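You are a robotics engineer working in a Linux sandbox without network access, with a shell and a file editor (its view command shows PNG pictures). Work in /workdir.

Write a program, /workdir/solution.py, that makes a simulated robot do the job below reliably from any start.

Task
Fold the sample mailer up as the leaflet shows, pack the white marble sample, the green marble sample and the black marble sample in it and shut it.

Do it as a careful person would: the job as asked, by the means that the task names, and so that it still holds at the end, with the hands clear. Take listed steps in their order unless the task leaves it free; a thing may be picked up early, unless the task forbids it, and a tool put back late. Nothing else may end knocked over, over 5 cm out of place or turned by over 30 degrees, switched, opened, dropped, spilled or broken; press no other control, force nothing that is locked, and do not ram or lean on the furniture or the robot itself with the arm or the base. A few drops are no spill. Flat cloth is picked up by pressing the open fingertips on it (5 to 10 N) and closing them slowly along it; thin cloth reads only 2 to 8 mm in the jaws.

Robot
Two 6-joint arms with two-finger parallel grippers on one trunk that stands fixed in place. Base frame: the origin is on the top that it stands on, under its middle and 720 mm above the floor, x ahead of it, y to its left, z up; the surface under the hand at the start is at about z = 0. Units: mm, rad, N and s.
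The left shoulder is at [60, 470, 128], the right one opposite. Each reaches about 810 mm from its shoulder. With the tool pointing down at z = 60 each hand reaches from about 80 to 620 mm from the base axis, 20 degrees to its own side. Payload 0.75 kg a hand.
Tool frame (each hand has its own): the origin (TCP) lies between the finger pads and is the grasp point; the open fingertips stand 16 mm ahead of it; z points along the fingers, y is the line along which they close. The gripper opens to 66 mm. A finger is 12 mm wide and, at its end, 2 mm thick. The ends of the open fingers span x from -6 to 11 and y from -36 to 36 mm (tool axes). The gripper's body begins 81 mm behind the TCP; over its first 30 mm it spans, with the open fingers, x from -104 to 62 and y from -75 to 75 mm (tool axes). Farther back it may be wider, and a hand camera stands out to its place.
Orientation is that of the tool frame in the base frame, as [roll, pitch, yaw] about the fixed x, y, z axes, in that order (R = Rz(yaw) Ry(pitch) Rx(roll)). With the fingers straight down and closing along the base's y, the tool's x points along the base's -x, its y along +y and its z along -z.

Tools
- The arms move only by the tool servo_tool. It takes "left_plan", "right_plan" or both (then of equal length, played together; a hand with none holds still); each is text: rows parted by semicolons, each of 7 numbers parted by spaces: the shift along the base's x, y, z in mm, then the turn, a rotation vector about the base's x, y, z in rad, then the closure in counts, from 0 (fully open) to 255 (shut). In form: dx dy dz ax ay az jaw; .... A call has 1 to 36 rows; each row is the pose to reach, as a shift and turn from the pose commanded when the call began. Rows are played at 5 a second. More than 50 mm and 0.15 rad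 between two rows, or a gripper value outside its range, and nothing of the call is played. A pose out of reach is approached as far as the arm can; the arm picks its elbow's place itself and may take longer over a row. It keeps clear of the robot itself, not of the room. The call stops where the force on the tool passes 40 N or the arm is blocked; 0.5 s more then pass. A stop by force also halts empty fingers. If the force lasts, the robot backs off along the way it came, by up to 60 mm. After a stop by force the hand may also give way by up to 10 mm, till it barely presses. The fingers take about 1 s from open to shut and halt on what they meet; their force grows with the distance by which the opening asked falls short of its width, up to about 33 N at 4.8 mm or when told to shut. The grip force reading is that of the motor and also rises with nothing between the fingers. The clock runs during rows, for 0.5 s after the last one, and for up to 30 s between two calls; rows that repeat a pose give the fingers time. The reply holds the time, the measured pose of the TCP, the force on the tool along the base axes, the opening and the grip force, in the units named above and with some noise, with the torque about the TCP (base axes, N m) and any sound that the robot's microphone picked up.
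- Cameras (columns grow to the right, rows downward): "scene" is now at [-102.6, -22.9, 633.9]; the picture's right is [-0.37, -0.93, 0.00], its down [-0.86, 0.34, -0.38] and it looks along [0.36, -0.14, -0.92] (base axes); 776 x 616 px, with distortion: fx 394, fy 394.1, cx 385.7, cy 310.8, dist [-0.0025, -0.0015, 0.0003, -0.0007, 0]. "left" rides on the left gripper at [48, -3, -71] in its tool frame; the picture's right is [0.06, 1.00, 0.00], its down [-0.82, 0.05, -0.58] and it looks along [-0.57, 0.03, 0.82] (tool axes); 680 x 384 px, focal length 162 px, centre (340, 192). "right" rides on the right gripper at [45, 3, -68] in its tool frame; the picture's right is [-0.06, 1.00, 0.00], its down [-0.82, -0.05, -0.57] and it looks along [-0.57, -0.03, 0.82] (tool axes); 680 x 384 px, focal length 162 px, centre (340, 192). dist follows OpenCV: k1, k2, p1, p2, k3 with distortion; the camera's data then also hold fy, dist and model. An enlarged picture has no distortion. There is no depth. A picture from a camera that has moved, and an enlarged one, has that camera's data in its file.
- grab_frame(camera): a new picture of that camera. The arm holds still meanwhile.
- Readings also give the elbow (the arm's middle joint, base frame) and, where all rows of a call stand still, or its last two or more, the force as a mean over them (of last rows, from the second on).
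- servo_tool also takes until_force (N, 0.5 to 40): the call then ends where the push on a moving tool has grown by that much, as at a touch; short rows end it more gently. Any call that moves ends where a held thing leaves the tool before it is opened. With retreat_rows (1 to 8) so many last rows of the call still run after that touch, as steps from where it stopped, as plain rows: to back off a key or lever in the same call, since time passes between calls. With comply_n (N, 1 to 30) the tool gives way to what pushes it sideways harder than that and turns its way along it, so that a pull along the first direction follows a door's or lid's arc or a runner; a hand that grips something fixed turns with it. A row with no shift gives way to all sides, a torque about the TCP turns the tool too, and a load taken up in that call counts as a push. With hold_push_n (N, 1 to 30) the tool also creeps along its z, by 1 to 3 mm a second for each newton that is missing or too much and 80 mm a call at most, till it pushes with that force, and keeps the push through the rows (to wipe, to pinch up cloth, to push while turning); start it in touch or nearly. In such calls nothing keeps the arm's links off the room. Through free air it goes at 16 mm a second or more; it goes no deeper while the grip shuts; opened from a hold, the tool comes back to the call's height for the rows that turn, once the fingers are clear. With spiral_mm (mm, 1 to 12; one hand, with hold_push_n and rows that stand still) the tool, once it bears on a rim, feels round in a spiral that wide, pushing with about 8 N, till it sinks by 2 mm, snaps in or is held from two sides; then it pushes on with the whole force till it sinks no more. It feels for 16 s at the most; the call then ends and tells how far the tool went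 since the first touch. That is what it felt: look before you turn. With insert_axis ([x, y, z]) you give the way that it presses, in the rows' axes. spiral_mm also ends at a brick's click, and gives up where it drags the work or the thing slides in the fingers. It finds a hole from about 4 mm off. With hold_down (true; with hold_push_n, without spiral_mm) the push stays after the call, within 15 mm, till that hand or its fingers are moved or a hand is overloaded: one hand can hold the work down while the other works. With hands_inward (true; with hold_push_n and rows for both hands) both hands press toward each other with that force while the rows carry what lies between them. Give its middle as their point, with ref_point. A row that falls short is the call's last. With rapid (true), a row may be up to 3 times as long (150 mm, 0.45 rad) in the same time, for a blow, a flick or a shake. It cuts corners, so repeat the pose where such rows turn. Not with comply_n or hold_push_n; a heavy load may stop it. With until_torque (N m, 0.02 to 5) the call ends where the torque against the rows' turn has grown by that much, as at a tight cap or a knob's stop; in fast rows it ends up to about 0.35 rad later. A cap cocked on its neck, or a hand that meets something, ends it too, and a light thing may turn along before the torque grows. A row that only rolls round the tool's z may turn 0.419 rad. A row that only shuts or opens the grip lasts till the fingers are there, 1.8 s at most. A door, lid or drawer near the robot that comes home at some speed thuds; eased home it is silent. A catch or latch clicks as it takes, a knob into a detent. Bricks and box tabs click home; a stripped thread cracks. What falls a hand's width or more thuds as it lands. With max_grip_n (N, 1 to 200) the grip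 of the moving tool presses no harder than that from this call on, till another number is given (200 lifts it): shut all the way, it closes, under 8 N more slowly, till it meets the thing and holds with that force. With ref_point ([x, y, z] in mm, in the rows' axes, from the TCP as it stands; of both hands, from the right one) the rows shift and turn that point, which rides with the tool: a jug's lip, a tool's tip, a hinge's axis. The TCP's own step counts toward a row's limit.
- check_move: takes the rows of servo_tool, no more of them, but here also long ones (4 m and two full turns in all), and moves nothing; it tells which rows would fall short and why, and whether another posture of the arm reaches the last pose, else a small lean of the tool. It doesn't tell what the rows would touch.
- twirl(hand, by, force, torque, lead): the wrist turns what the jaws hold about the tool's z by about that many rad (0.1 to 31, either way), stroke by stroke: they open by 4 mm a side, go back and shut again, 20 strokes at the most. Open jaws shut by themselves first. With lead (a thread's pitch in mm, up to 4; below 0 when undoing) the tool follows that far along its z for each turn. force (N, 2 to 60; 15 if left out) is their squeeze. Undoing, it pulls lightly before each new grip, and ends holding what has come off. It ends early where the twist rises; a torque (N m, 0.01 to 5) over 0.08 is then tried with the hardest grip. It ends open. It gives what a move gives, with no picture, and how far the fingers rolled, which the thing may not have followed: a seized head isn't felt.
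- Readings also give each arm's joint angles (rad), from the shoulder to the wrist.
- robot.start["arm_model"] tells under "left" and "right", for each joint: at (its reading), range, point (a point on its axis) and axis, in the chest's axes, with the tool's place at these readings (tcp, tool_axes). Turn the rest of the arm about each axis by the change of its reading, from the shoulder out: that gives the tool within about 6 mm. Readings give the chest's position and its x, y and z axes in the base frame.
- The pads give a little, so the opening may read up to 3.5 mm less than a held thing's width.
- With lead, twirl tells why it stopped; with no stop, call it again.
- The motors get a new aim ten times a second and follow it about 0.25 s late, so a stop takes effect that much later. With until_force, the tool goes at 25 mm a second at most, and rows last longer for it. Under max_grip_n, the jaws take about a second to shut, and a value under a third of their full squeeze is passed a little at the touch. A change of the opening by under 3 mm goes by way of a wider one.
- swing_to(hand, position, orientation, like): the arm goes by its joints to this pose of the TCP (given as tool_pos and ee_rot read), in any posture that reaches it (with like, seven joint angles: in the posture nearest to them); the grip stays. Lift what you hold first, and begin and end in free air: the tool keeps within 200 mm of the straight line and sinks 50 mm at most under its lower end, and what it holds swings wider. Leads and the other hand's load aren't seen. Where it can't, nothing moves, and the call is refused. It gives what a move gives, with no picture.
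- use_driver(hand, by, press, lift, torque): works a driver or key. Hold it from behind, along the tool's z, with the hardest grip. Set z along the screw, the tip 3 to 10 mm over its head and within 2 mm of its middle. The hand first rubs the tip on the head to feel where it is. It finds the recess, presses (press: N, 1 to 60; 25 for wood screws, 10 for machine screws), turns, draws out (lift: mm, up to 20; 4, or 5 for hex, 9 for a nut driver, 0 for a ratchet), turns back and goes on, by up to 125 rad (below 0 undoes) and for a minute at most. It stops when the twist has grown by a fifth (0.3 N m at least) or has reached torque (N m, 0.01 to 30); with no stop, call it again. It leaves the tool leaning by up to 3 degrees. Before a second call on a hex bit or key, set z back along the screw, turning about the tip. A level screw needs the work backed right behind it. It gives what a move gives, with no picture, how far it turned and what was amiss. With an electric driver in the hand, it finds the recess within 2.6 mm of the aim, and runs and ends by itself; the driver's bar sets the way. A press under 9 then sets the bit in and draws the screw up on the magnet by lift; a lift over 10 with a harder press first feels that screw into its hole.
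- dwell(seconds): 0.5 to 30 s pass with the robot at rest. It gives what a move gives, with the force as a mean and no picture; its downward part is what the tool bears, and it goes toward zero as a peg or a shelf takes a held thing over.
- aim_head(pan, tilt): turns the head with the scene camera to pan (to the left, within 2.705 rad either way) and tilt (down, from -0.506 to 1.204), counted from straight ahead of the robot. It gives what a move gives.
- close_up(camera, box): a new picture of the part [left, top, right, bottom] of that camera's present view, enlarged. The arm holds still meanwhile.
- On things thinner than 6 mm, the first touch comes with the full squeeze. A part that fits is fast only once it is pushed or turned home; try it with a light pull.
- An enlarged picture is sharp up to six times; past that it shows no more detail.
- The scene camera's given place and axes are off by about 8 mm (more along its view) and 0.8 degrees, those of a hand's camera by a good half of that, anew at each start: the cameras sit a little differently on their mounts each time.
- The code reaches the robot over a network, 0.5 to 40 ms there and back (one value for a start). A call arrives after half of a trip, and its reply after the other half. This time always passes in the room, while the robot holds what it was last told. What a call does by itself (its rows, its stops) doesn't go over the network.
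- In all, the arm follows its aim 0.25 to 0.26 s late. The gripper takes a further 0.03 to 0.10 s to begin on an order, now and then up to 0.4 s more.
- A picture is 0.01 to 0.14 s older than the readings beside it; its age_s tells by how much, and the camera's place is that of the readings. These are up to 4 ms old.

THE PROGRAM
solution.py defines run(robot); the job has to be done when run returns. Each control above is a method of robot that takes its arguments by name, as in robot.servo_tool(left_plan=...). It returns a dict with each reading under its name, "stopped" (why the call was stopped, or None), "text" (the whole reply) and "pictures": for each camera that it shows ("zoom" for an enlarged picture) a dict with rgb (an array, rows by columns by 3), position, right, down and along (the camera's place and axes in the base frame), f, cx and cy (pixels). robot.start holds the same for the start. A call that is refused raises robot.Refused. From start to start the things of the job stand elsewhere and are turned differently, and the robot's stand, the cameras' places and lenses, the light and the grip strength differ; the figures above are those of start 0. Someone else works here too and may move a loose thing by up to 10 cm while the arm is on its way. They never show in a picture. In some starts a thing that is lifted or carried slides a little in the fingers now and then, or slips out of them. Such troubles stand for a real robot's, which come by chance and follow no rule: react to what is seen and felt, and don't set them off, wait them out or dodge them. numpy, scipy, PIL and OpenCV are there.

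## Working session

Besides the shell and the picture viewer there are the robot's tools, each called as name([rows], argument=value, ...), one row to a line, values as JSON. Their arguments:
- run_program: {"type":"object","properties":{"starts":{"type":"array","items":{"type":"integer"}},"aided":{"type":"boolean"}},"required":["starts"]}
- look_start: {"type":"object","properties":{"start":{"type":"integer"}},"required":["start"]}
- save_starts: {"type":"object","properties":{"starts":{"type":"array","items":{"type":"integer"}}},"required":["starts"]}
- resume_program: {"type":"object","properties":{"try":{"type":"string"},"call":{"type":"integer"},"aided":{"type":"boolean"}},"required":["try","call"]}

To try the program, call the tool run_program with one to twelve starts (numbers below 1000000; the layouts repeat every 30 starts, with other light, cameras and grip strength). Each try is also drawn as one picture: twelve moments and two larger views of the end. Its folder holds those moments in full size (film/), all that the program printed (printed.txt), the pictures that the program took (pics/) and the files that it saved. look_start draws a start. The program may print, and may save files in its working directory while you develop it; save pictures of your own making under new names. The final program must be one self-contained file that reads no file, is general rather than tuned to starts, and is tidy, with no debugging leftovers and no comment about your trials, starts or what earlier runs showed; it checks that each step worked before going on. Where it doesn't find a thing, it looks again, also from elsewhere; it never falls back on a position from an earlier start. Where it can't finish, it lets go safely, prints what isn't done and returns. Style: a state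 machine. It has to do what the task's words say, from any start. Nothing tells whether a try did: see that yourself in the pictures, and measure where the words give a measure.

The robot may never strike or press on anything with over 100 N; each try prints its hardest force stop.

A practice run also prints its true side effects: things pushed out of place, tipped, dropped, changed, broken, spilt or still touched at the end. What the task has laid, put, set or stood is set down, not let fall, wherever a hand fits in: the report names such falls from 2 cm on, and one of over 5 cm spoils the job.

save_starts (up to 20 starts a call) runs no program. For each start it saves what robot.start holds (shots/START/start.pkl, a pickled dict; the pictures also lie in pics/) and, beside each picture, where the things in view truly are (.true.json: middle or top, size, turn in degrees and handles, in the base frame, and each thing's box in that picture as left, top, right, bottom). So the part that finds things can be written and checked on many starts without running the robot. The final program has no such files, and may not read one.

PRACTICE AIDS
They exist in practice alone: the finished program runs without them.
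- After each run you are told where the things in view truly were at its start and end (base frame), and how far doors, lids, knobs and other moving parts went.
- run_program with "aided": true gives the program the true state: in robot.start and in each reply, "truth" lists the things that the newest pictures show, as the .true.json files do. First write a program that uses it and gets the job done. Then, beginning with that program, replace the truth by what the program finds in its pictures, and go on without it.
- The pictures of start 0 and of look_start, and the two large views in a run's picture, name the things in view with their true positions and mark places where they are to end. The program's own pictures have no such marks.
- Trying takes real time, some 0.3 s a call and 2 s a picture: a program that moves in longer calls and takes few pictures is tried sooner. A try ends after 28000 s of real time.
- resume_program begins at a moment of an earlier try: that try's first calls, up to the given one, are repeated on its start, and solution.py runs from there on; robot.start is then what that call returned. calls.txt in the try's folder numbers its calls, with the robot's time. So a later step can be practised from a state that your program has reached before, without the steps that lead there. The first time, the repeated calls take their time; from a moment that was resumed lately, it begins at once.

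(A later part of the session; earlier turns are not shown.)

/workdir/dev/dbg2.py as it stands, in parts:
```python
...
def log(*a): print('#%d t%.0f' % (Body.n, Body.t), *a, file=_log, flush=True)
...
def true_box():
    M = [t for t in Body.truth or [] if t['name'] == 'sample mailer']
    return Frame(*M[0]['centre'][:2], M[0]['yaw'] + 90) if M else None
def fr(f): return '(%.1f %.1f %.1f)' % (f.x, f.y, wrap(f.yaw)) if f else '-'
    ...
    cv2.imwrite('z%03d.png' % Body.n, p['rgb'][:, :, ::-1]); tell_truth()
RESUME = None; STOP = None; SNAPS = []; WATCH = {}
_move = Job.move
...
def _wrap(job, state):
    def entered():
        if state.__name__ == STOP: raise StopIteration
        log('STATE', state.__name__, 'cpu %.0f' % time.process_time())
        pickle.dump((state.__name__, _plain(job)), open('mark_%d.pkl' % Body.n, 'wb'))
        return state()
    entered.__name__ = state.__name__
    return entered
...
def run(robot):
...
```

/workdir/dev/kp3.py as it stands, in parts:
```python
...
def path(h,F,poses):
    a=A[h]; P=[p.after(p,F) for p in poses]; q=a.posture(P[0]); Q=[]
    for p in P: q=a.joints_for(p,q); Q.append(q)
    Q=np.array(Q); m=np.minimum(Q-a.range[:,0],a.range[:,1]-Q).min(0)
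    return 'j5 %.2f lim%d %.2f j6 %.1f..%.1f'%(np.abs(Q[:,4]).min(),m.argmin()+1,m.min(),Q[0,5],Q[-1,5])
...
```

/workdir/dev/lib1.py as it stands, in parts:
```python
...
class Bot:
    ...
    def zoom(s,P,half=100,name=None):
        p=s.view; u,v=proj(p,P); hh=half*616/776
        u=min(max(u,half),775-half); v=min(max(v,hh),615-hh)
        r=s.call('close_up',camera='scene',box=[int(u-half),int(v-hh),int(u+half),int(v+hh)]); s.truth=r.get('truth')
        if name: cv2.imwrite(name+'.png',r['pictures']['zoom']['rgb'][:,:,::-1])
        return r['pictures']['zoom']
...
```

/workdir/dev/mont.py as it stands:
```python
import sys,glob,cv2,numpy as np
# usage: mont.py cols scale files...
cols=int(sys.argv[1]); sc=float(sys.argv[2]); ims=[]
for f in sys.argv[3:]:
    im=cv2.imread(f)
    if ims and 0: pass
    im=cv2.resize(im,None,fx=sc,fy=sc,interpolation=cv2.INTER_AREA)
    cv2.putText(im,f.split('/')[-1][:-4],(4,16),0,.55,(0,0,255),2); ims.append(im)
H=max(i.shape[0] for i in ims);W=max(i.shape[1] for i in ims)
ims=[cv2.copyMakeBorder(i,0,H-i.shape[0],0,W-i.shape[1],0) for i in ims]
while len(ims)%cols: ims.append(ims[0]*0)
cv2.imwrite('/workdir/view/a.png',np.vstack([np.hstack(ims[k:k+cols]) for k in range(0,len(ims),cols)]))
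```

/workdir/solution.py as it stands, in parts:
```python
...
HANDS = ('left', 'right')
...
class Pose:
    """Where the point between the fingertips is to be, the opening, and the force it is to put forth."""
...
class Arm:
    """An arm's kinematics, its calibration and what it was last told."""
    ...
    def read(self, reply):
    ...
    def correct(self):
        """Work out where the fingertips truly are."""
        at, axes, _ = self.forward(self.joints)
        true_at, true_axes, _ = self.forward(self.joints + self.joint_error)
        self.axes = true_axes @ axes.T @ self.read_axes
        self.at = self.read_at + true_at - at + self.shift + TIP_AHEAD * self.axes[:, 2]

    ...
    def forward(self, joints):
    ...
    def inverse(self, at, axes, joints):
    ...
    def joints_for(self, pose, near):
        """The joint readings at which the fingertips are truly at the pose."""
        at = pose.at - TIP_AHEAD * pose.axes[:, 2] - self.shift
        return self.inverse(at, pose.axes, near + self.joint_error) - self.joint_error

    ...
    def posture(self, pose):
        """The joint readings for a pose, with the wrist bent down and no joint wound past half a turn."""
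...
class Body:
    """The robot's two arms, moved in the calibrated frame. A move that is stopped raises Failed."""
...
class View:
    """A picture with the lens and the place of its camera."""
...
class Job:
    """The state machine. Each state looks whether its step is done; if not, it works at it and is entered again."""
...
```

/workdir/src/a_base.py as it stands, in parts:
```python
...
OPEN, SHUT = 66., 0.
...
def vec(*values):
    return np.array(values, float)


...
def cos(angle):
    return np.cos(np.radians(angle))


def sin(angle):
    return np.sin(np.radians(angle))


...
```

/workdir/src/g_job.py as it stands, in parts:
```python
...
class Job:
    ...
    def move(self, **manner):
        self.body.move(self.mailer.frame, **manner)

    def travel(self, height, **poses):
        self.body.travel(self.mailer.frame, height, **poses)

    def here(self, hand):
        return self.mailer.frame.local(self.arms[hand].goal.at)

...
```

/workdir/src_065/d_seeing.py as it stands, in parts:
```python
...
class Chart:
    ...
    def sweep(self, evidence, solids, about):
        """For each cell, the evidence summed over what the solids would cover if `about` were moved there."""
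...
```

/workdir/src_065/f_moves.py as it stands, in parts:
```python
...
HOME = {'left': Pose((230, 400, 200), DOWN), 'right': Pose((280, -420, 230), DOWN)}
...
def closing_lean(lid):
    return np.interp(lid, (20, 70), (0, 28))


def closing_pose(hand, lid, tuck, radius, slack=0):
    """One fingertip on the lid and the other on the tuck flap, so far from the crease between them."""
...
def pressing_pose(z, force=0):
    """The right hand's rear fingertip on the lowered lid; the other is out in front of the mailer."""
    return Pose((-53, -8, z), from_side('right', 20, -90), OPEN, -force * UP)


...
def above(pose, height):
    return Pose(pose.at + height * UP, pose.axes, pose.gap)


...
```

View /workdir/runs/069_start155/film.png

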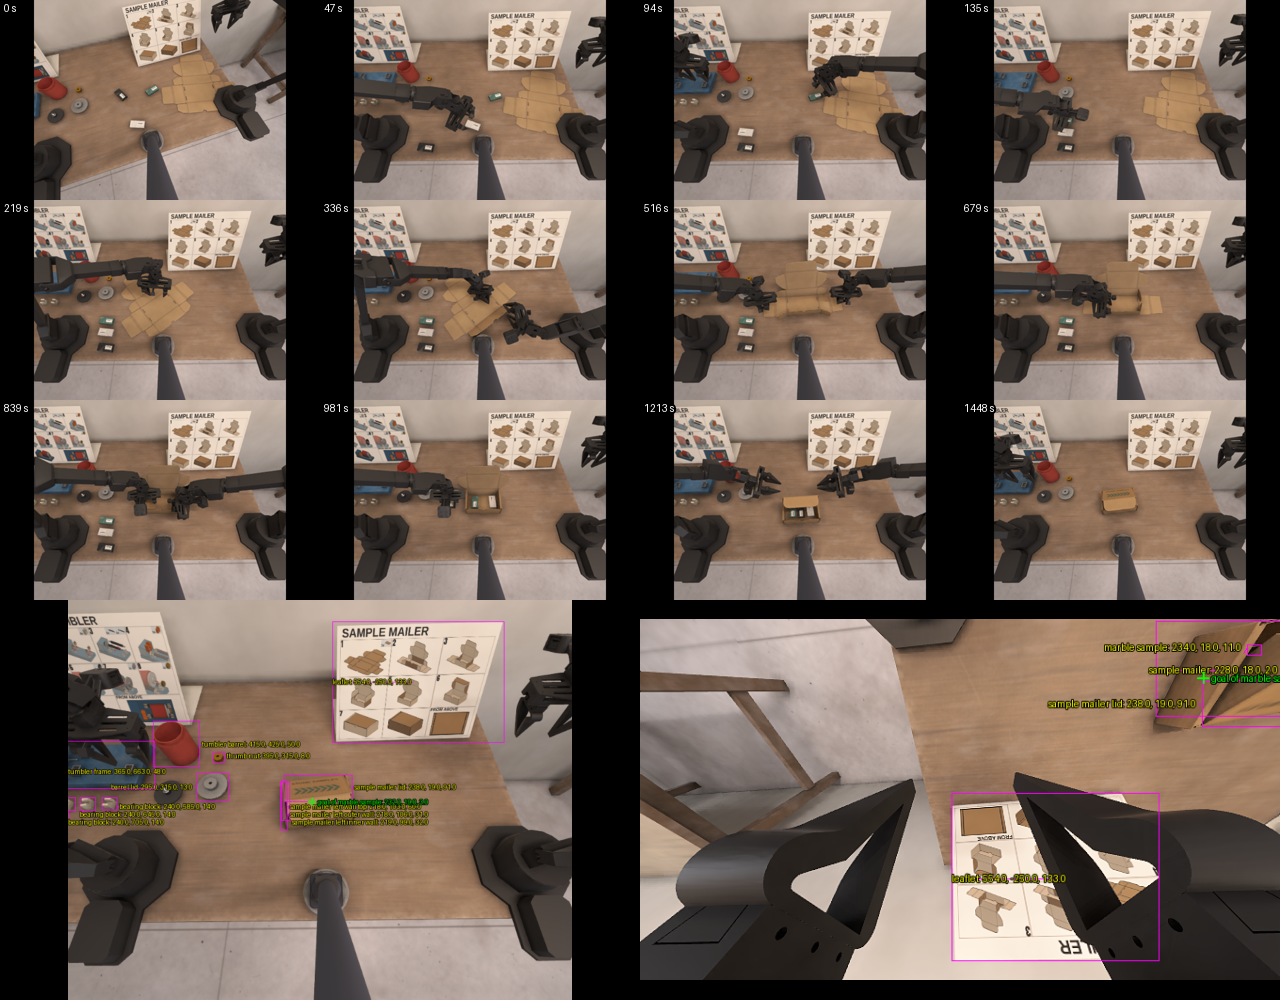

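```bash
cd /workdir; cp -r src src_069; cp solution.py solution_069.py.bak; ls runs/069_start155/pics | grep png | tail -42 | tr '\n' ' '; echo; grep -n "close_up\|grab_frame\|dwell" runs/069_start155/calls.txt | tail -44 | cut -d: -f2 | tr '\n' ';'
```

```text
453_zoom.png 454_zoom.png 473_zoom.png 483_zoom.png 514_zoom.png 557_zoom.png 558_zoom.png 559_zoom.png 560_zoom.png 562_left.png 564_left.png 591_zoom.png 592_zoom.png 593_zoom.png 595_left.png 597_left.png 627_zoom.png 628_zoom.png 629_zoom.png 631_left.png 633_left.png 658_zoom.png 659_zoom.png 660_zoom.png 674_zoom.png 675_zoom.png 676_zoom.png 677_zoom.png 696_zoom.png 697_zoom.png 737_zoom.png 745_zoom.png 749_left.png 773_zoom.png 781_zoom.png 785_left.png 799_zoom.png 803_left.png 817_zoom.png 821_left.png 835_zoom.png 839_left.png 
479 818.1 s dwell;505 869.6 s close_up;506 870.3 s close_up;507 870.9 s close_up;508 870.9 s close_up;510 876.6 s grab_frame;512 878.0 s grab_frame;538 912.2 s close_up;539 912.8 s close_up;540 912.9 s close_up;542 918.6 s grab_frame;544 919.9 s grab_frame;573 959.4 s close_up;574 960.1 s close_up;575 960.1 s close_up;577 965.8 s grab_frame;579 967.2 s grab_frame;603 999.7 s close_up;604 1000.3 s close_up;605 1000.4 s close_up;619 1031.1 s close_up;620 1031.7 s close_up;621 1031.7 s close_up;622 1031.8 s close_up;640 1068.4 s close_up;641 1069.2 s close_up;679 1161.6 s close_up;683 1176.9 s dwell;687 1184.3 s close_up;691 1191.4 s grab_frame;714 1250.6 s close_up;718 1267.6 s dwell;722 1275.0 s close_up;725 1281.2 s grab_frame;735 1310.2 s dwell;739 1317.7 s close_up;743 1324.8 s grab_frame;752 1353.5 s dwell;756 1360.9 s close_up;760 1367.9 s grab_frame;770 1396.8 s dwell;774 1404.2 s close_up;778 1411.4 s grab_frame;788 1440.8 s dwell;
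```

```bash
cd /workdir && P=runs/069_start155/pics; python3 dev/mont.py 3 0.62 $P/{676_zoom,697_zoom,737_zoom,745_zoom,749_left,773_zoom,781_zoom,785_left,799_zoom,803_left,835_zoom,839_left}.png
```

```text
(no output)
```

View /workdir/view/a.png

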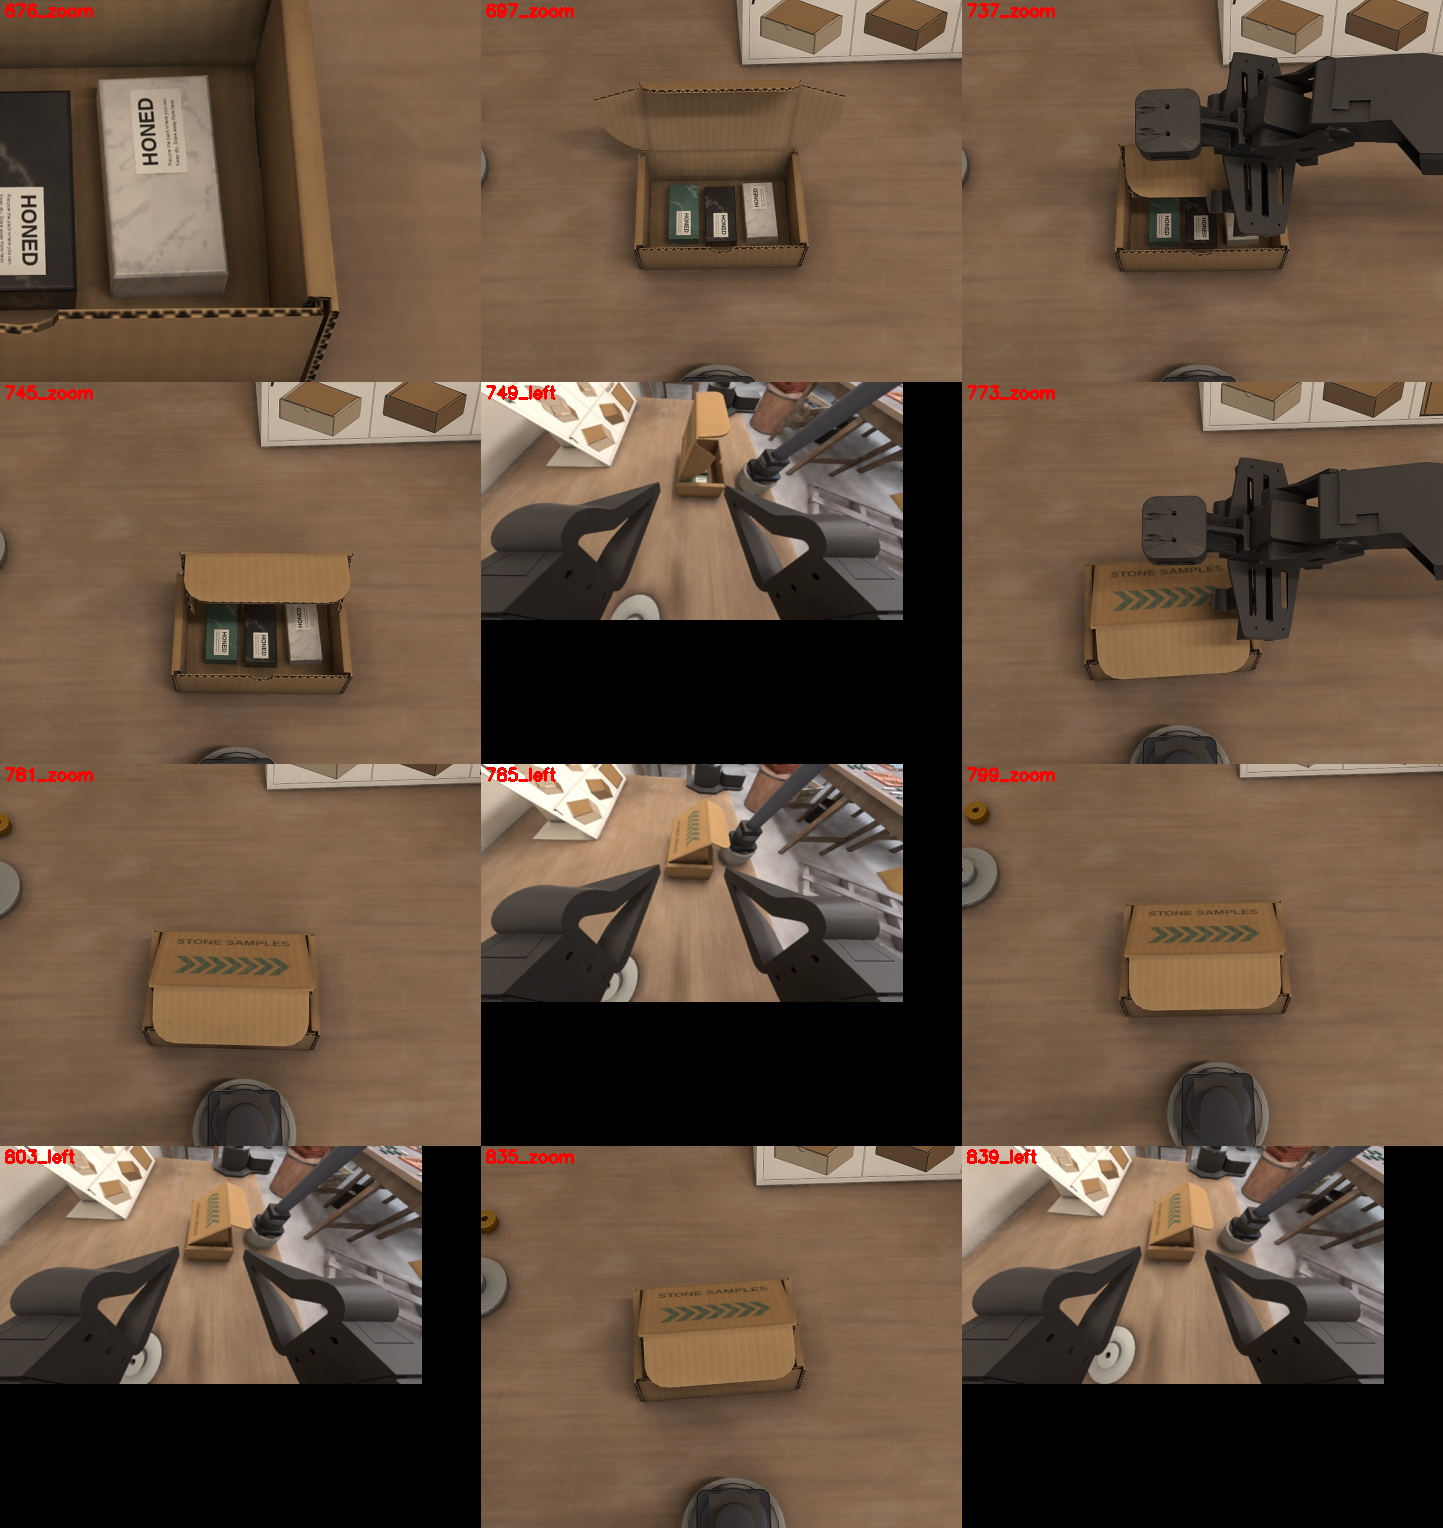

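```bash
cd /workdir && ls runs/069_start150/pics | grep png | tail -5 | tr '\n' ' '; python3 - <<'E'
import cv2,glob,numpy as np
g=sorted(glob.glob('runs/069_start150/pics/*zoom.png'))[-2]
fs=['runs/069_start155/pics/737_zoom.png','runs/069_start155/pics/773_zoom.png',g]
ims=[]
for f in fs:
    a=cv2.imread(f); print(a.shape); a=a[130:500,170:600]; a=cv2.resize(a,None,fx=1.15,fy=1.15); a=(255*(a/255.)**.6).astype(np.uint8); ims.append(a)
cv2.imwrite('view/a.png',np.hstack(ims))
E
sed -n '641,700p' runs/069_start155/calls.txt | awk '{printf "%s:%s:%s ",$1,$2,substr($4,1,2)}'; echo; tail -48 runs/069_start150/calls.txt | awk '{printf "%s:%s:%s ",$1,$2,substr($4,1,2)}'
```

```text
710_zoom.png 711_zoom.png 753_zoom.png 762_zoom.png 766_left.png (616, 776, 3)
(616, 776, 3)
(616, 776, 3)
641:1069.2:cl 642:1074.5:se 643:1075.4:se 644:1076.1:se 645:1077.6:se 646:1079.8:se 647:1084.3:se 648:1085.1:se 649:1085.8:se 650:1086.5:se 651:1088.0:se 652:1089.6:se 653:1092.7:se 654:1098.1:se 655:1103.4:se 656:1104.8:se 657:1105.7:se 658:1111.5:se 659:1114.4:se 660:1116.3:se 661:1117.7:se 662:1118.6:se 663:1124.3:se 664:1125.1:se 665:1128.2:se 666:1130.6:se 667:1133.0:se 668:1134.9:se 669:1141.1:se 670:1142.8:se 671:1143.5:se 672:1144.4:se 673:1145.1:se 674:1148.2:se 675:1150.5:se 676:1152.4:se 677:1157.2:se 678:1161.6:se 679:1161.6:cl 680:1164.9:se 681:1166.6:se 682:1168.3:se 683:1176.9:dw 684:1178.6:se 685:1179.7:se 686:1184.3:se 687:1184.3:cl 688:1189.9:se 689:1190.6:se 690:1191.3:se 691:1191.4:gr 692:1196.9:se 693:1201.4:se 694:1204.5:se 695:1208.4:se 696:1213.1:se 697:1213.9:se 698:1214.6:se 699:1215.3:se 700:1218.3:se 
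662:1102.2:se 663:1103.0:se 664:1103.7:se 665:1104.4:se 666:1106.0:se 667:1107.5:se 668:1110.5:se 669:1115.8:se 670:1121.2:se 671:1122.5:se 672:1123.4:se 673:1129.2:se 674:1129.9:se 675:1130.6:se 676:1133.6:se 677:1136.0:se 678:1138.0:se 679:1139.4:se 680:1145.2:se 681:1145.9:se 682:1146.6:se 683:1149.6:se 684:1152.0:se 685:1154.3:se 686:1156.3:se 687:1162.4:se 688:1164.2:se 689:1164.9:se 690:1167.5:se 691:1169.8:se 692:1171.7:se 693:1176.5:se 694:1181.0:se 695:1181.0:cl 696:1184.9:se 697:1186.4:se 698:1188.3:se 699:1190.0:se 700:1198.5:dw 701:1200.3:se 702:1201.7:se 703:1206.2:se 704:1206.2:cl 705:1211.8:se 706:1212.5:se 707:1213.2:se 708:1213.2:gr 709:1218.7:se 
```

View /workdir/view/a.png

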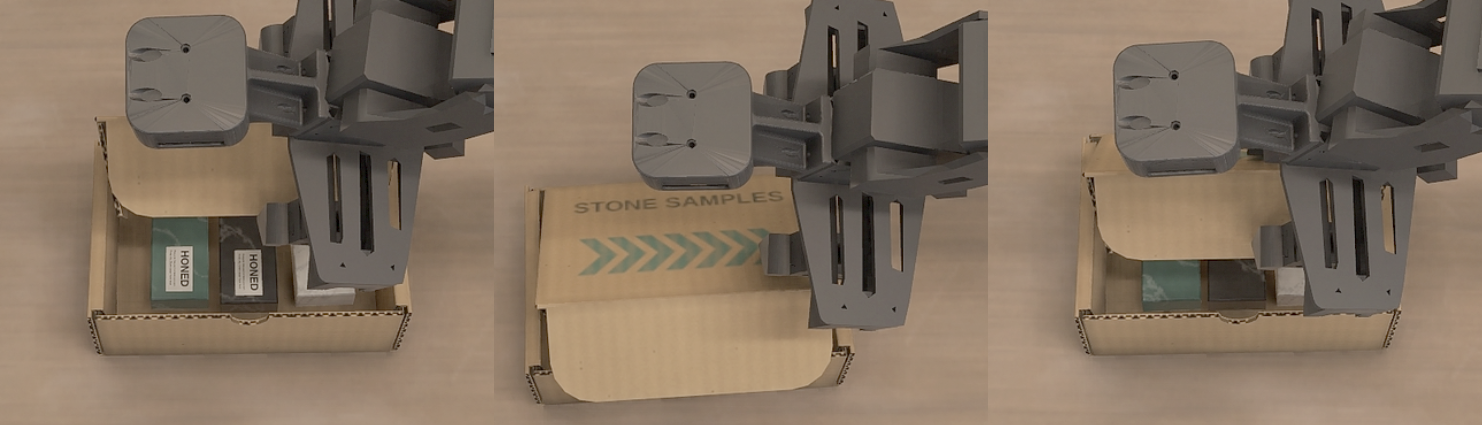

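save_starts(starts=[155])

```text
shots/155: start.pkl, pics/000_scene.true.json, pics/000_right.true.json, pics/000_left.true.json
```

```bash
cd /workdir && cat runs/069_start155/pics/737_zoom.json | tr -d ' \n' | cut -c1-500; echo; cat runs/069_start155/pics/749_left.json | tr -d ' \n' | cut -c1-500; echo; sed -n '120,200p' dev/dbg2.py
```

```text
{"position":[-92.2,0.0,638.9],"right":[0.0004,-1.0,0.0],"down":[-0.8908,-0.0003,-0.4543],"along":[0.4543,0.0002,-0.8908],"f":985.8,"cx":354.6,"cy":333.4,"age_s":0.029}

{"position":[218.5,198.0,257.4],"right":[-0.9872,-0.0991,0.1245],"down":[-0.1445,0.8863,-0.44],"along":[-0.0666,-0.4524,-0.8894],"f":161.9,"cx":340.0,"cy":192.0,"age_s":0.034}

        r = f(s, *a, **k); log('  after', name); snap(s); return r
    setattr(Job, name, g)
def run(robot):
    for name in SNAPS: _snapped(name)
    if RESUME:
        folder = glob.glob('/workdir/runs/%s*' % RESUME[0])[0]; Body.n = RESUME[1]
        name, old = pickle.load(open(folder + '/mark_%d.pkl' % Body.n, 'rb')); old = _rich(old)
        class R: start = pickle.load(open('/workdir/shots/29/start.pkl', 'rb'))
        job = Job(R); job.__dict__.update(old.__dict__); job.body.robot = robot; job.eyes.body = job.body; job.arms = job.body.arms
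        job.states = job.states[[s[0].__name__ for s in job.states].index(name):]
    else: job = Job(robot)
    Job.it = job
    job.states = [(_wrap(job, s[0]), *s[1:]) for s in job.states]
    try: job.run()
    except StopIteration: pass
    except Exception: log(traceback.format_exc()); raise
    log('END', 'cpu %.0f' % time.process_time()); tell_truth(); log(true_samples())
_ga = Eyes.grey_area
def _g(s, c):
    a = _ga(s, c); log('  grey %.0f' % a); return a
Eyes.grey_area = _g
```

```bash
cd /workdir/dev && cat > replay.py <<'E'
"""usage: replay.py run_folder [srcdir] -- feeds a try's pictures to the program on a kinematic stand-in; writes log and marks there."""
import os,sys,pickle,json,glob
folder=os.path.abspath(sys.argv[1]); n=int(folder.split('start')[-1]); os.chdir(folder)
for f in ('log.txt','trace.txt'):
    if os.path.exists(f): os.remove(f)
exec(compile(open('solution.py').read(),'solution.py','exec'))
pics=[f for f in sorted(glob.glob('pics/*.png'),key=lambda f:int(f[5:].split('_')[0])) if not f.startswith('pics/000')]
calls=[int(l.split()[0]) for l in open('calls.txt') if 'close_up' in l or 'grab_frame' in l]
st=pickle.load(open('/workdir/shots/%d/start.pkl'%n,'rb')); mount={}
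for h in HANDS:
    a=Arm(h,st); g=View(st['pictures'][h]); mount[h]=(g.at-a.read_at)@a.read_axes,a.read_axes.T@g.axes
def call(s,control,**k):
    if control not in('grab_frame','close_up'): return {'text':''}
    if not pics: raise StopIteration
    f=pics.pop(0); cam=f.split('_')[1][:-4]; want=k['camera'] if control=='grab_frame' else 'zoom'; Body.n=calls.pop(0)-1
    if cam!=want: log('DESYNC',f,want); raise StopIteration
    p=json.load(open(f[:-4]+'.json')); p['rgb']=cv2.imread(f)[:,:,::-1].copy(); p.setdefault('f',p.get('fx'))
    if cam in HANDS:
        a=s.arms[cam]; g=View(p); a.read_axes=g.axes@mount[cam][1].T; a.read_at=g.at-a.read_axes@mount[cam][0]; a.joints=a.inverse(a.read_at,a.read_axes,a.joints); a.correct()
    return {'pictures':{cam:p},'text':''}
def play(s,rows,options):
    for h,P in rows.items():
        a=s.arms[h]
        for p in P: a.joints=a.joints_for(p,a.joints)
        a.read_at,a.read_axes,_=a.forward(a.joints); a.correct(); a.goal=p; a.gap=p.gap if p.gap>0 else 34; a.force=-p.push; a.unsure=False
    s.heard='click'
def swing(s,h,p):
    a=s.arms[h]; a.joints=a.joints_for(p,a.posture(p)); a.read_at,a.read_axes,_=a.forward(a.joints); a.correct(); a.goal=Pose(p.at,p.axes,66)
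Body.call=call; Body.play=play; Body.swing=swing; Body.settle=Body.touch_down=lambda s,*h,**k:None; Job.check_pinch=Job.check_hold=lambda *a:None
exec(compile(open('/workdir/dev/dbg2.py').read(),'dbg2.py','exec'))
class R: start=st; Refused=KeyError
run(R)
E
time python3 replay.py ../runs/069_start155 2>&1 | tail -5; grep -v "samples\|grey" ../runs/069_start155/log.txt | cut -c1-130 | awk '/ cal .* 9 /||/STATE tuck/{p=1} p' | grep -v " cal .* [678] " | tail -34; grep " cal .* 9 " ../runs/069_start155/log.txt
```

```text
Not done: shutting the lid (it did not take).
#603 t0   look (227.6 -3.4 0.7) bare 0 b=85
#605 t0   look (227.7 -3.4 0.7) bare 0 b=85
#619 t0   look (227.6 -3.4 0.7) bare 0 b=85
#621 t0 STATE tuck_flap cpu 55
#622 t0   look (227.6 -3.4 0.6) bare 0 l=-0 t=1 lw=-0 rw=-0
#622 t0 STATE tuck_flap cpu 56
#640 t0   look (226.8 -3.8 0.9) bare 2 l=-7 t=97 lw=-3 rw=-3
#640 t0 STATE lid cpu 57
#641 t0   look (226.8 -3.8 1.0) bare 2 l=-7 t=98 lw=-4 rw=-3
#679 t0   look (223.7 -3.5 0.6) bare 0 lw=94 rw=94
#680 t0 !! press_lid:1886<lid:1831 
#680 t0 STATE lid cpu 59
#687 t0   look (202.4 -26.8 -0.7) bare 25 l=85 t=14 lw=84 rw=70
#691 t0   look (176.0 -22.8 0.5) bare 848 l=21 t=51
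#714 t0   look (171.9 9.1 4.3) bare 0 lw=79 rw=93
#715 t0 !! press_lid:1886<lid:1831 
#715 t0 STATE lid cpu 62
#722 t0   look (151.4 11.1 -2.0) bare 0 l=47 t=74 lw=83 rw=84
#725 t0   look (151.5 9.6 -1.7) bare 0 l=55 t=56
#726 t0 !! press_lid:1886<lid:1831 
#726 t0 STATE lid cpu 63
#739 t0   look (170.6 13.2 1.0) bare 0 l=56 t=84 lw=89 rw=101
#743 t0   look (170.9 11.3 0.4) bare 0 l=55 t=50
#744 t0 !! press_lid:1886<lid:1831 
#744 t0 STATE lid cpu 65
#756 t0   look (190.7 14.3 2.2) bare 0 l=60 t=87 lw=82 rw=117
#760 t0   look (191.1 12.2 1.8) bare 92 l=56 t=50
#761 t0 !! press_lid:1886<lid:1831 
#761 t0 STATE lid cpu 66
#774 t0   look (210.6 17.1 4.5) bare 0 l=59 t=4 lw=89 rw=122
#778 t0   look (211.4 14.7 4.2) bare 20 l=56 t=48
#779 t0 !! press_lid:1886<lid:1831 
#779 t0 END cpu 68
#779 t0 []
#178 t0   cal left 9 miss 0.36 [ 11.9  -1.3  -3.4 -62.1  19.2 -52.2] [ -7.7 -17.1   0. ]
#197 t0   cal right 9 miss 0.45 [ 26.9   1.5   8.  -52.7 -47.4 -21.2] [ -6.8 -13.3  -0.4]
real	1m9.921s
user	1m7.447s
sys	0m0.518s
```

```bash
cd /workdir && cp runs/069_start155/mark_761.pkl runs/069_start155/mark_773.pkl && python3 - <<'E'
s=open('dev/dbg2.py').read()
s=s.replace("        job.states = job.states[[s[0]","        if RESWING:\n            for h in HANDS: job.body.swing(h, HOME[h])\n        job.states = job.states[[s[0]")
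s=s.replace("RESUME = None; STOP","RESWING = False; TRIES = None; RESUME = None; STOP")
s=s.replace("    job.states = [(_wrap(job, s[0]), *s[1:]) for s in job.states]","    job.states = [(_wrap(job, s[0]), s[1] if TRIES is None else TRIES, s[2]) for s in job.states]")
open('dev/dbg2.py','w').write(s)
E
cat > dev/r1.py <<'E'
RESUME = ('069_start155', 773); RESWING = True; TRIES = 0
WATCH = {k: (['zoom', 'right'], 'l tf bw llw rlw') for k in ('follow', 'lower_lid', 'press_lid')}
def _lower_lid(self, lid):
    def follow(*stages):
        for stage in stages:
            self.move(step=6, right=[closing_pose('right', *stage)]); log(stage, fr(true_box()))
    def lower(first, last):
        follow(*((a, np.interp(a, (36, 56, 63, 73), (104, 110, 111, 108)), np.interp(a, (63, 73), (38, 32)))
                 for a in sweep(first, last, int(abs(last - first)) // 7 + 2)))
    self.travel(215 if lid < 35 else 160, right=above(closing_pose('right', lid, 42, 32, 16), 12))
    follow((lid, 42, 32, 16), (lid, 65, 34, 8), (lid, 85, 36, 4), (lid, 100, 38, 2))
    lower(max(lid, 48), 73)
    lean = closing_lean(73)
    on_lid = self.here('right') + self.arms['right'].goal.gap / 2 * vec(cos(lean), 0, sin(lean))
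    self.move(step=5, right=Pose(on_lid - (OPEN / 2, 0, 3), pressing_pose(0).axes, OPEN))
Job.lower_lid = _lower_lid
E
./mk dbg2.py r1.py
```

```text
(no output)
```

resume_program(try="069_start155", call=773, aided=true)

```text
start 155: the program ran to its end; ended at 1450 s after 43 calls; force stops 0; side effects: none; picture: runs/071_start155/film.png
truly, at the start (base frame, mm): sample mailer middle [175.0, -325.0, 2.0], turned -102.0 degrees; marble sample middle [102.0, 48.0, 8.0], turned -111.0 degrees; sample mailer inside top [179.0, -325.0, 3.0], turned -102.0 degrees; marble sample middle [265.0, -75.0, 8.0], turned -72.0 degrees; marble sample middle [292.0, 95.0, 8.0], turned -152.0 degrees; tumbler barrel middle [415.0, 425.0, 50.0], turned -90.0 degrees; sample mailer right lid wing middle [321.0, -457.0, 2.0], turned to 0.0 degrees (shut 90.0, open 0.0); sample mailer lid middle [341.0, -361.0, 2.0], turned to -0.0 degrees (shut 90.0, open 0.0); sample mailer tuck flap middle [419.0, -378.0, 2.0], turned to -0.0 degrees (shut 90.0, open 0.0); sample mailer right back ear middle [234.0, -450.0, 2.0], turned to 0.0 degrees (shut 90.0, open 0.0); thumb nut middle [395.0, 315.0, 8.0], turned 90.0 degrees; sample mailer back wall middle [259.0, -343.0, 2.0], turned to -0.0 degrees (shut 90.0, open 0.0); barrel lid middle [295.0, 315.0, 13.0], turned -90.0 degrees; tumbler frame middle [365.0, 663.0, 48.0], turned -90.0 degrees; sample mailer left lid wing middle [362.0, -265.0, 2.0], turned to 0.0 degrees (shut 90.0, open 0.0); sample mailer right outer wall middle [150.0, -439.0, 2.0], turned to -0.0 degrees (shut 90.0, open 0.0)
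truly, at the end (base frame, mm): sample mailer middle [230.0, 17.0, 2.0], turned -84.0 degrees; sample mailer inside top [234.0, 18.0, 3.0], turned -84.0 degrees; marble sample middle [235.0, 17.0, 11.0], turned -174.0 degrees; barrel lid middle [295.0, 315.0, 13.0], turned -90.0 degrees; tumbler barrel middle [415.0, 425.0, 50.0], turned -90.0 degrees; thumb nut middle [395.0, 315.0, 8.0], turned 90.0 degrees; bearing block middle [240.0, 585.0, 14.0], turned -93.0 degrees; bearing block middle [240.0, 645.0, 14.0], turned -80.0 degrees; sample mailer left wall top middle [221.0, 102.0, 60.0], turned to 80.2 degrees (shut 90.0, open 0.0); sample mailer left lid wing middle [219.0, 90.0, 74.0], turned to 100.0 degrees (shut 90.0, open 0.0); sample mailer left outer wall middle [220.0, 105.0, 31.0], turned to 89.6 degrees (shut 90.0, open 0.0); sample mailer left inner wall middle [221.0, 98.0, 32.0], turned to 99.0 degrees (shut 90.0, open 0.0); leaflet middle [554.0, -250.0, 133.0], turned -89.0 degrees; bearing block middle [240.0, 705.0, 14.0], turned -98.0 degrees; tumbler frame middle [365.0, 663.0, 48.0], turned -90.0 degrees; sample mailer lid middle [240.0, 18.0, 91.0], turned to 54.0 degrees (shut 90.0, open 0.0)
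truly, parts that move: sample mailer right lid wing turns from 90 (shut) to 0 (open) degrees: 0 at the start, -3 to 166.1 on the way, 96.1 at the end; sample mailer lid turns from 90 (shut) to 0 (open) degrees: -0 at the start, -0.1 to 87 on the way, 54 at the end; sample mailer tuck flap turns from 90 (shut) to 0 (open) degrees: -0 at the start, -7.9 to 116.2 on the way, 51.1 at the end; sample mailer right back ear turns from 90 (shut) to 0 (open) degrees: 0 at the start, -16.6 to 131.5 on the way, 89.5 at the end; sample mailer back wall turns from 90 (shut) to 0 (open) degrees: -0 at the start, -0.1 to 143.8 on the way, 91.3 at the end; sample mailer left lid wing turns from 90 (shut) to 0 (open) degrees: 0 at the start, -3.7 to 168.9 on the way, 100 at the end; sample mailer right outer wall turns from 90 (shut) to 0 (open) degrees: -0 at the start, -0.1 to 90 on the way, 89.6 at the end; sample mailer right wall top turns from 90 (shut) to 0 (open) degrees: 0 at the start, -0.2 to 97.5 on the way, 81.2 at the end
Not done: shutting the lid (it did not take).
```

```bash
cd /workdir && cut -c1-150 runs/071_start155/log.txt; grep "| r" runs/071_start155/trace.txt | cut -d'|' -f2 | cut -c1-70; P=runs/071_start155/pics; python3 dev/mont.py 4 0.5 $(ls $P/*right.png | tail -12)
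```

```text
#775 t1406 STATE lid cpu 1
#776 t1406   look (210.6 17.2 4.5) bare 0 l=56 t=4 lw=87 rw=114
#776 t1406      true (209.0 15.0 4.0) lbe=90 lfe=90 liw=99 llw=100 low=90 lwt=80
#778 t1412   look (210.9 15.0 4.1) bare 16 l=56 t=49
#778 t1412      true (209.0 15.0 4.0) bw=91 fw=91 l=54 lbe=90 lfe=90 liw=99 llw=100 low=90 lwt=80 tf=51
#783 t1423    w follow 2059 l=54 tf=52 llw=100 rlw=96 | r F[-0. -0.  1.] g42.5
#783 t1423 (np.float64(55.70731950364814), 42, 32, 16) (209.0 15.0 4.0)
#786 t1424    w follow 2059 l=56 tf=65 llw=100 rlw=96 | r F[-1.  0.  2.] g47.7
#786 t1424 (np.float64(55.70731950364814), 65, 34, 8) (209.0 15.0 4.0)
#789 t1426    w follow 2059 l=60 tf=77 llw=100 rlw=96 | r F[-1.  0.  1.] g50.2
#789 t1426 (np.float64(55.70731950364814), 85, 36, 4) (211.0 15.0 4.0)
#792 t1427    w follow 2059 l=62 tf=79 llw=100 rlw=96 | r F[-1. -1.  2.] g50.2
#792 t1427 (np.float64(55.70731950364814), 100, 38, 2) (220.0 16.0 5.0)
#795 t1428    w follow 2059 l=67 tf=78 llw=100 rlw=96 | r F[-1. -0.  2.] g47.4
#795 t1428 (np.float64(60.0304896277361), np.float64(110.57578423253374), np.float64(38.0)) (230.0 17.0 6.0)
#798 t1428    w follow 2059 l=70 tf=78 llw=100 rlw=96 | r F[-0. -0.  2.] g47.4
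#798 t1428 (np.float64(64.35365975182407), np.float64(110.59390207445279), np.float64(37.187804148905556)) (230.0 17.0 6.0)
#801 t1429    w follow 2059 l=73 tf=76 llw=100 rlw=96 | r F[-0. -0.  2.] g47.1
#801 t1429 (np.float64(68.67682987591203), np.float64(109.29695103722639), np.float64(34.59390207445278)) (230.0 17.0 6.0)
#804 t1431    w follow 2059 l=77 tf=74 llw=100 rlw=96 | r F[ 1. -0.  2.] g46.5
#804 t1431 (np.float64(73.0), np.float64(108.0), np.float64(32.0)) (230.0 17.0 6.0)
#808 t1434    w press_lid 1885 l=87 tf=44 llw=100 rlw=96 | r F[ 2. -5. 16.] g65.9
#812 t1444    w press_lid 1888 l=75 tf=51 llw=100 rlw=96 | r F[ 1.  0. -1.] g65.9
#815 t1446    w press_lid 1889 l=54 tf=51 bw=91 llw=100 rlw=96 | r F[0. 4. 0.] g65.8
#816 t1450 END cpu 3
#816 t1450      true (230.0 17.0 6.0) lbe=90 lfe=90 liw=99 llw=100 low=90 lwt=80
#816 t1450 [('(245.0 -32.0 9.0)', 11.0, 0, (np.float64(10.0), np.float64(-50.0))), ('(234.0 61.0 -175.0)', 11.0, 0, (np.float64(9.0), np.float64(43.0)
 r [-43.7  -8.  137.8] e[ 0.1  0.9 -0.5] F[1. 0. 2.] g42.7
 r [-43.7  -8.  125.8] e[-0.5  0.8 -0.8] F[-0. -0.  1.] g42.5
 r [-39.9  -8.  113.2] e[-3.4  0.8  0.6] F[-1.  0.  2.] g47.7
 r [-32.5  -8.  102.9] e[-6.   1.6 -1.5] F[-1.  0.  1.] g50.2
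 r [-25.3  -8.   95.8] e[-4.2  0.9 -0.2] F[-1. -1.  2.] g50.2
 r [-22.1  -8.   86.1] e[-1.1  0.5 -0.2] F[-1. -0.  2.] g47.4
 r [-23.3  -8.   80.1] e[-1.   0.8  0. ] F[-0. -0.  2.] g47.4
 r [-25.7  -8.   75.4] e[-0.7  1.1 -0.3] F[-0. -0.  2.] g47.1
 r [-26.9  -8.   70.3] e[-0.3  0.2 -0.7] F[ 1. -0.  2.] g46.5
 r [-39.7  -8.   78. ] e[2.6 0.5 1.3] F[-1. -2.  0.] g65.9
 r [-53.  -8.  62.] e[ 9.  -1.7  3.7] F[ 2. -5. 16.] g65.9
 r [-53.  -8.  85.] e[ 3.  -1.   1.7] F[ 1.  0. -1.] g65.9
 r [-53. -60. 150.] e[-0.5 -0.   0.5] F[0. 4. 0.] g65.8
 r [  35.  -441.3  230. ] e[-0.2 -0.5 -0.9] F[-2.  0. -1.] g65.8
```

View /workdir/view/a.png

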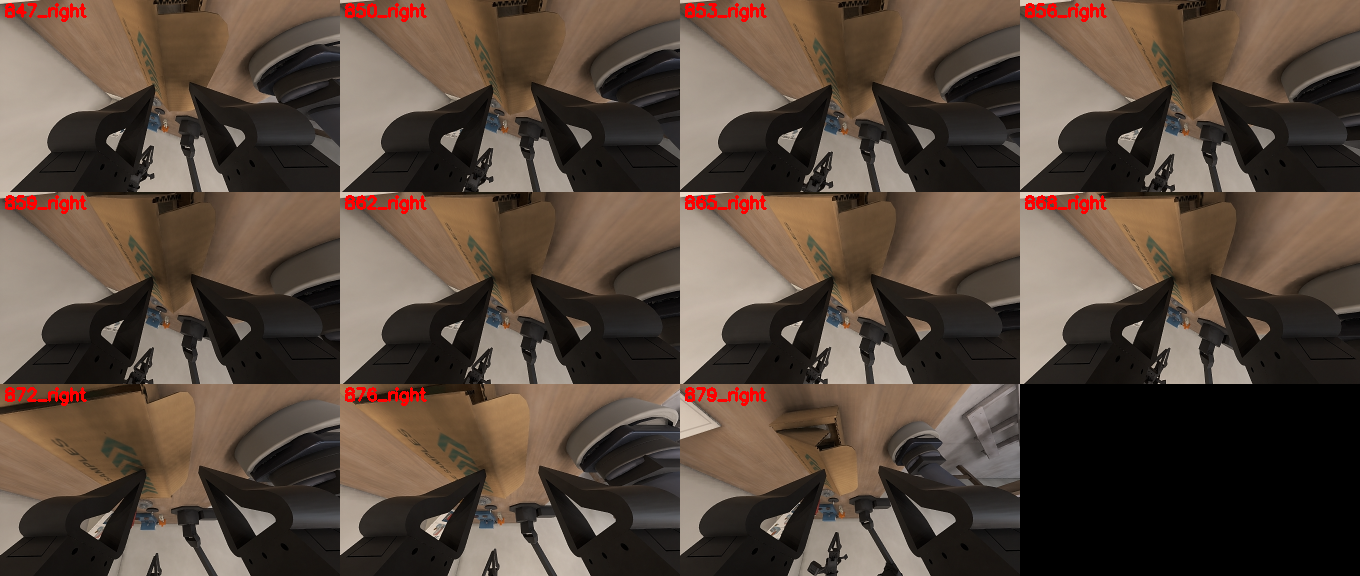

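```bash
cd /workdir && cat > dev/r1.py <<'E'
RESUME = ('069_start155', 640); RESWING = True; TRIES = 1
WATCH = {k: (['zoom', 'right'], 'l tf bw llw rlw') for k in ('follow', 'lower_lid', 'press_lid', 'free_lid', 'fold_wing_flat')}
E
./mk dbg2.py r1.py
```

```text
(no output)
```

resume_program(try="071_start155", call=640, aided=true)

```text
start 155: the program ran to its end; ended at 1194 s after 78 calls; force stops 0; side effects: none; picture: runs/072_start155/film.png
truly, at the start (base frame, mm): sample mailer middle [175.0, -325.0, 2.0], turned -102.0 degrees; marble sample middle [102.0, 48.0, 8.0], turned -111.0 degrees; sample mailer inside top [179.0, -325.0, 3.0], turned -102.0 degrees; marble sample middle [265.0, -75.0, 8.0], turned -72.0 degrees; marble sample middle [292.0, 95.0, 8.0], turned -152.0 degrees; tumbler barrel middle [415.0, 425.0, 50.0], turned -90.0 degrees; sample mailer right lid wing middle [321.0, -457.0, 2.0], turned to 0.0 degrees (shut 90.0, open 0.0); sample mailer lid middle [341.0, -361.0, 2.0], turned to -0.0 degrees (shut 90.0, open 0.0); sample mailer tuck flap middle [419.0, -378.0, 2.0], turned to -0.0 degrees (shut 90.0, open 0.0); sample mailer right back ear middle [234.0, -450.0, 2.0], turned to 0.0 degrees (shut 90.0, open 0.0); thumb nut middle [395.0, 315.0, 8.0], turned 90.0 degrees; sample mailer back wall middle [259.0, -343.0, 2.0], turned to -0.0 degrees (shut 90.0, open 0.0); barrel lid middle [295.0, 315.0, 13.0], turned -90.0 degrees; tumbler frame middle [365.0, 663.0, 48.0], turned -90.0 degrees; sample mailer left lid wing middle [362.0, -265.0, 2.0], turned to 0.0 degrees (shut 90.0, open 0.0); sample mailer right outer wall middle [150.0, -439.0, 2.0], turned to -0.0 degrees (shut 90.0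, open 0.0)
truly, at the end (base frame, mm): sample mailer middle [225.0, -6.0, 2.0], turned -88.0 degrees; sample mailer inside top [229.0, -6.0, 3.0], turned -88.0 degrees; barrel lid middle [295.0, 315.0, 13.0], turned -90.0 degrees; tumbler barrel middle [415.0, 425.0, 50.0], turned -90.0 degrees; thumb nut middle [395.0, 315.0, 8.0], turned 90.0 degrees; bearing block middle [240.0, 585.0, 14.0], turned -93.0 degrees; bearing block middle [240.0, 645.0, 14.0], turned -80.0 degrees; sample mailer left wall top middle [222.0, 79.0, 60.0], turned to 80.1 degrees (shut 90.0, open 0.0); leaflet middle [554.0, -250.0, 133.0], turned -89.0 degrees; sample mailer left outer wall middle [222.0, 82.0, 31.0], turned to 89.6 degrees (shut 90.0, open 0.0); bearing block middle [240.0, 705.0, 14.0], turned -98.0 degrees; sample mailer left inner wall middle [222.0, 75.0, 32.0], turned to 99.0 degrees (shut 90.0, open 0.0); sample mailer left front ear middle [189.0, 78.0, 30.0], turned to 89.5 degrees (shut 90.0, open 0.0); tumbler frame middle [365.0, 663.0, 48.0], turned -90.0 degrees; sample mailer left lid wing middle [227.0, 67.0, 36.0], turned to 100.8 degrees (shut 90.0, open 0.0); sample mailer right wall top middle [229.0, -91.0, 60.0], turned to 81.1 degrees (shut 90.0, open 0.0)
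truly, parts that move: sample mailer right lid wing turns from 90 (shut) to 0 (open) degrees: 0 at the start, -2.7 to 166.2 on the way, 99.3 at the end; sample mailer lid turns from 90 (shut) to 0 (open) degrees: -0 at the start, -0.1 to 95.2 on the way, 95.1 at the end; sample mailer tuck flap turns from 90 (shut) to 0 (open) degrees: -0 at the start, -7.9 to 109.6 on the way, 83.9 at the end; sample mailer right back ear turns from 90 (shut) to 0 (open) degrees: 0 at the start, -16.6 to 131.5 on the way, 89.5 at the end; sample mailer back wall turns from 90 (shut) to 0 (open) degrees: -0 at the start, -0.1 to 143.8 on the way, 87.2 at the end; sample mailer left lid wing turns from 90 (shut) to 0 (open) degrees: 0 at the start, -2.3 to 170.2 on the way, 100.8 at the end; sample mailer right outer wall turns from 90 (shut) to 0 (open) degrees: -0 at the start, -0.1 to 90 on the way, 89.6 at the end; sample mailer right wall top turns from 90 (shut) to 0 (open) degrees: 0 at the start, -0.2 to 97.5 on the way, 81.1 at the end
The mailer is folded, packed and shut.
```

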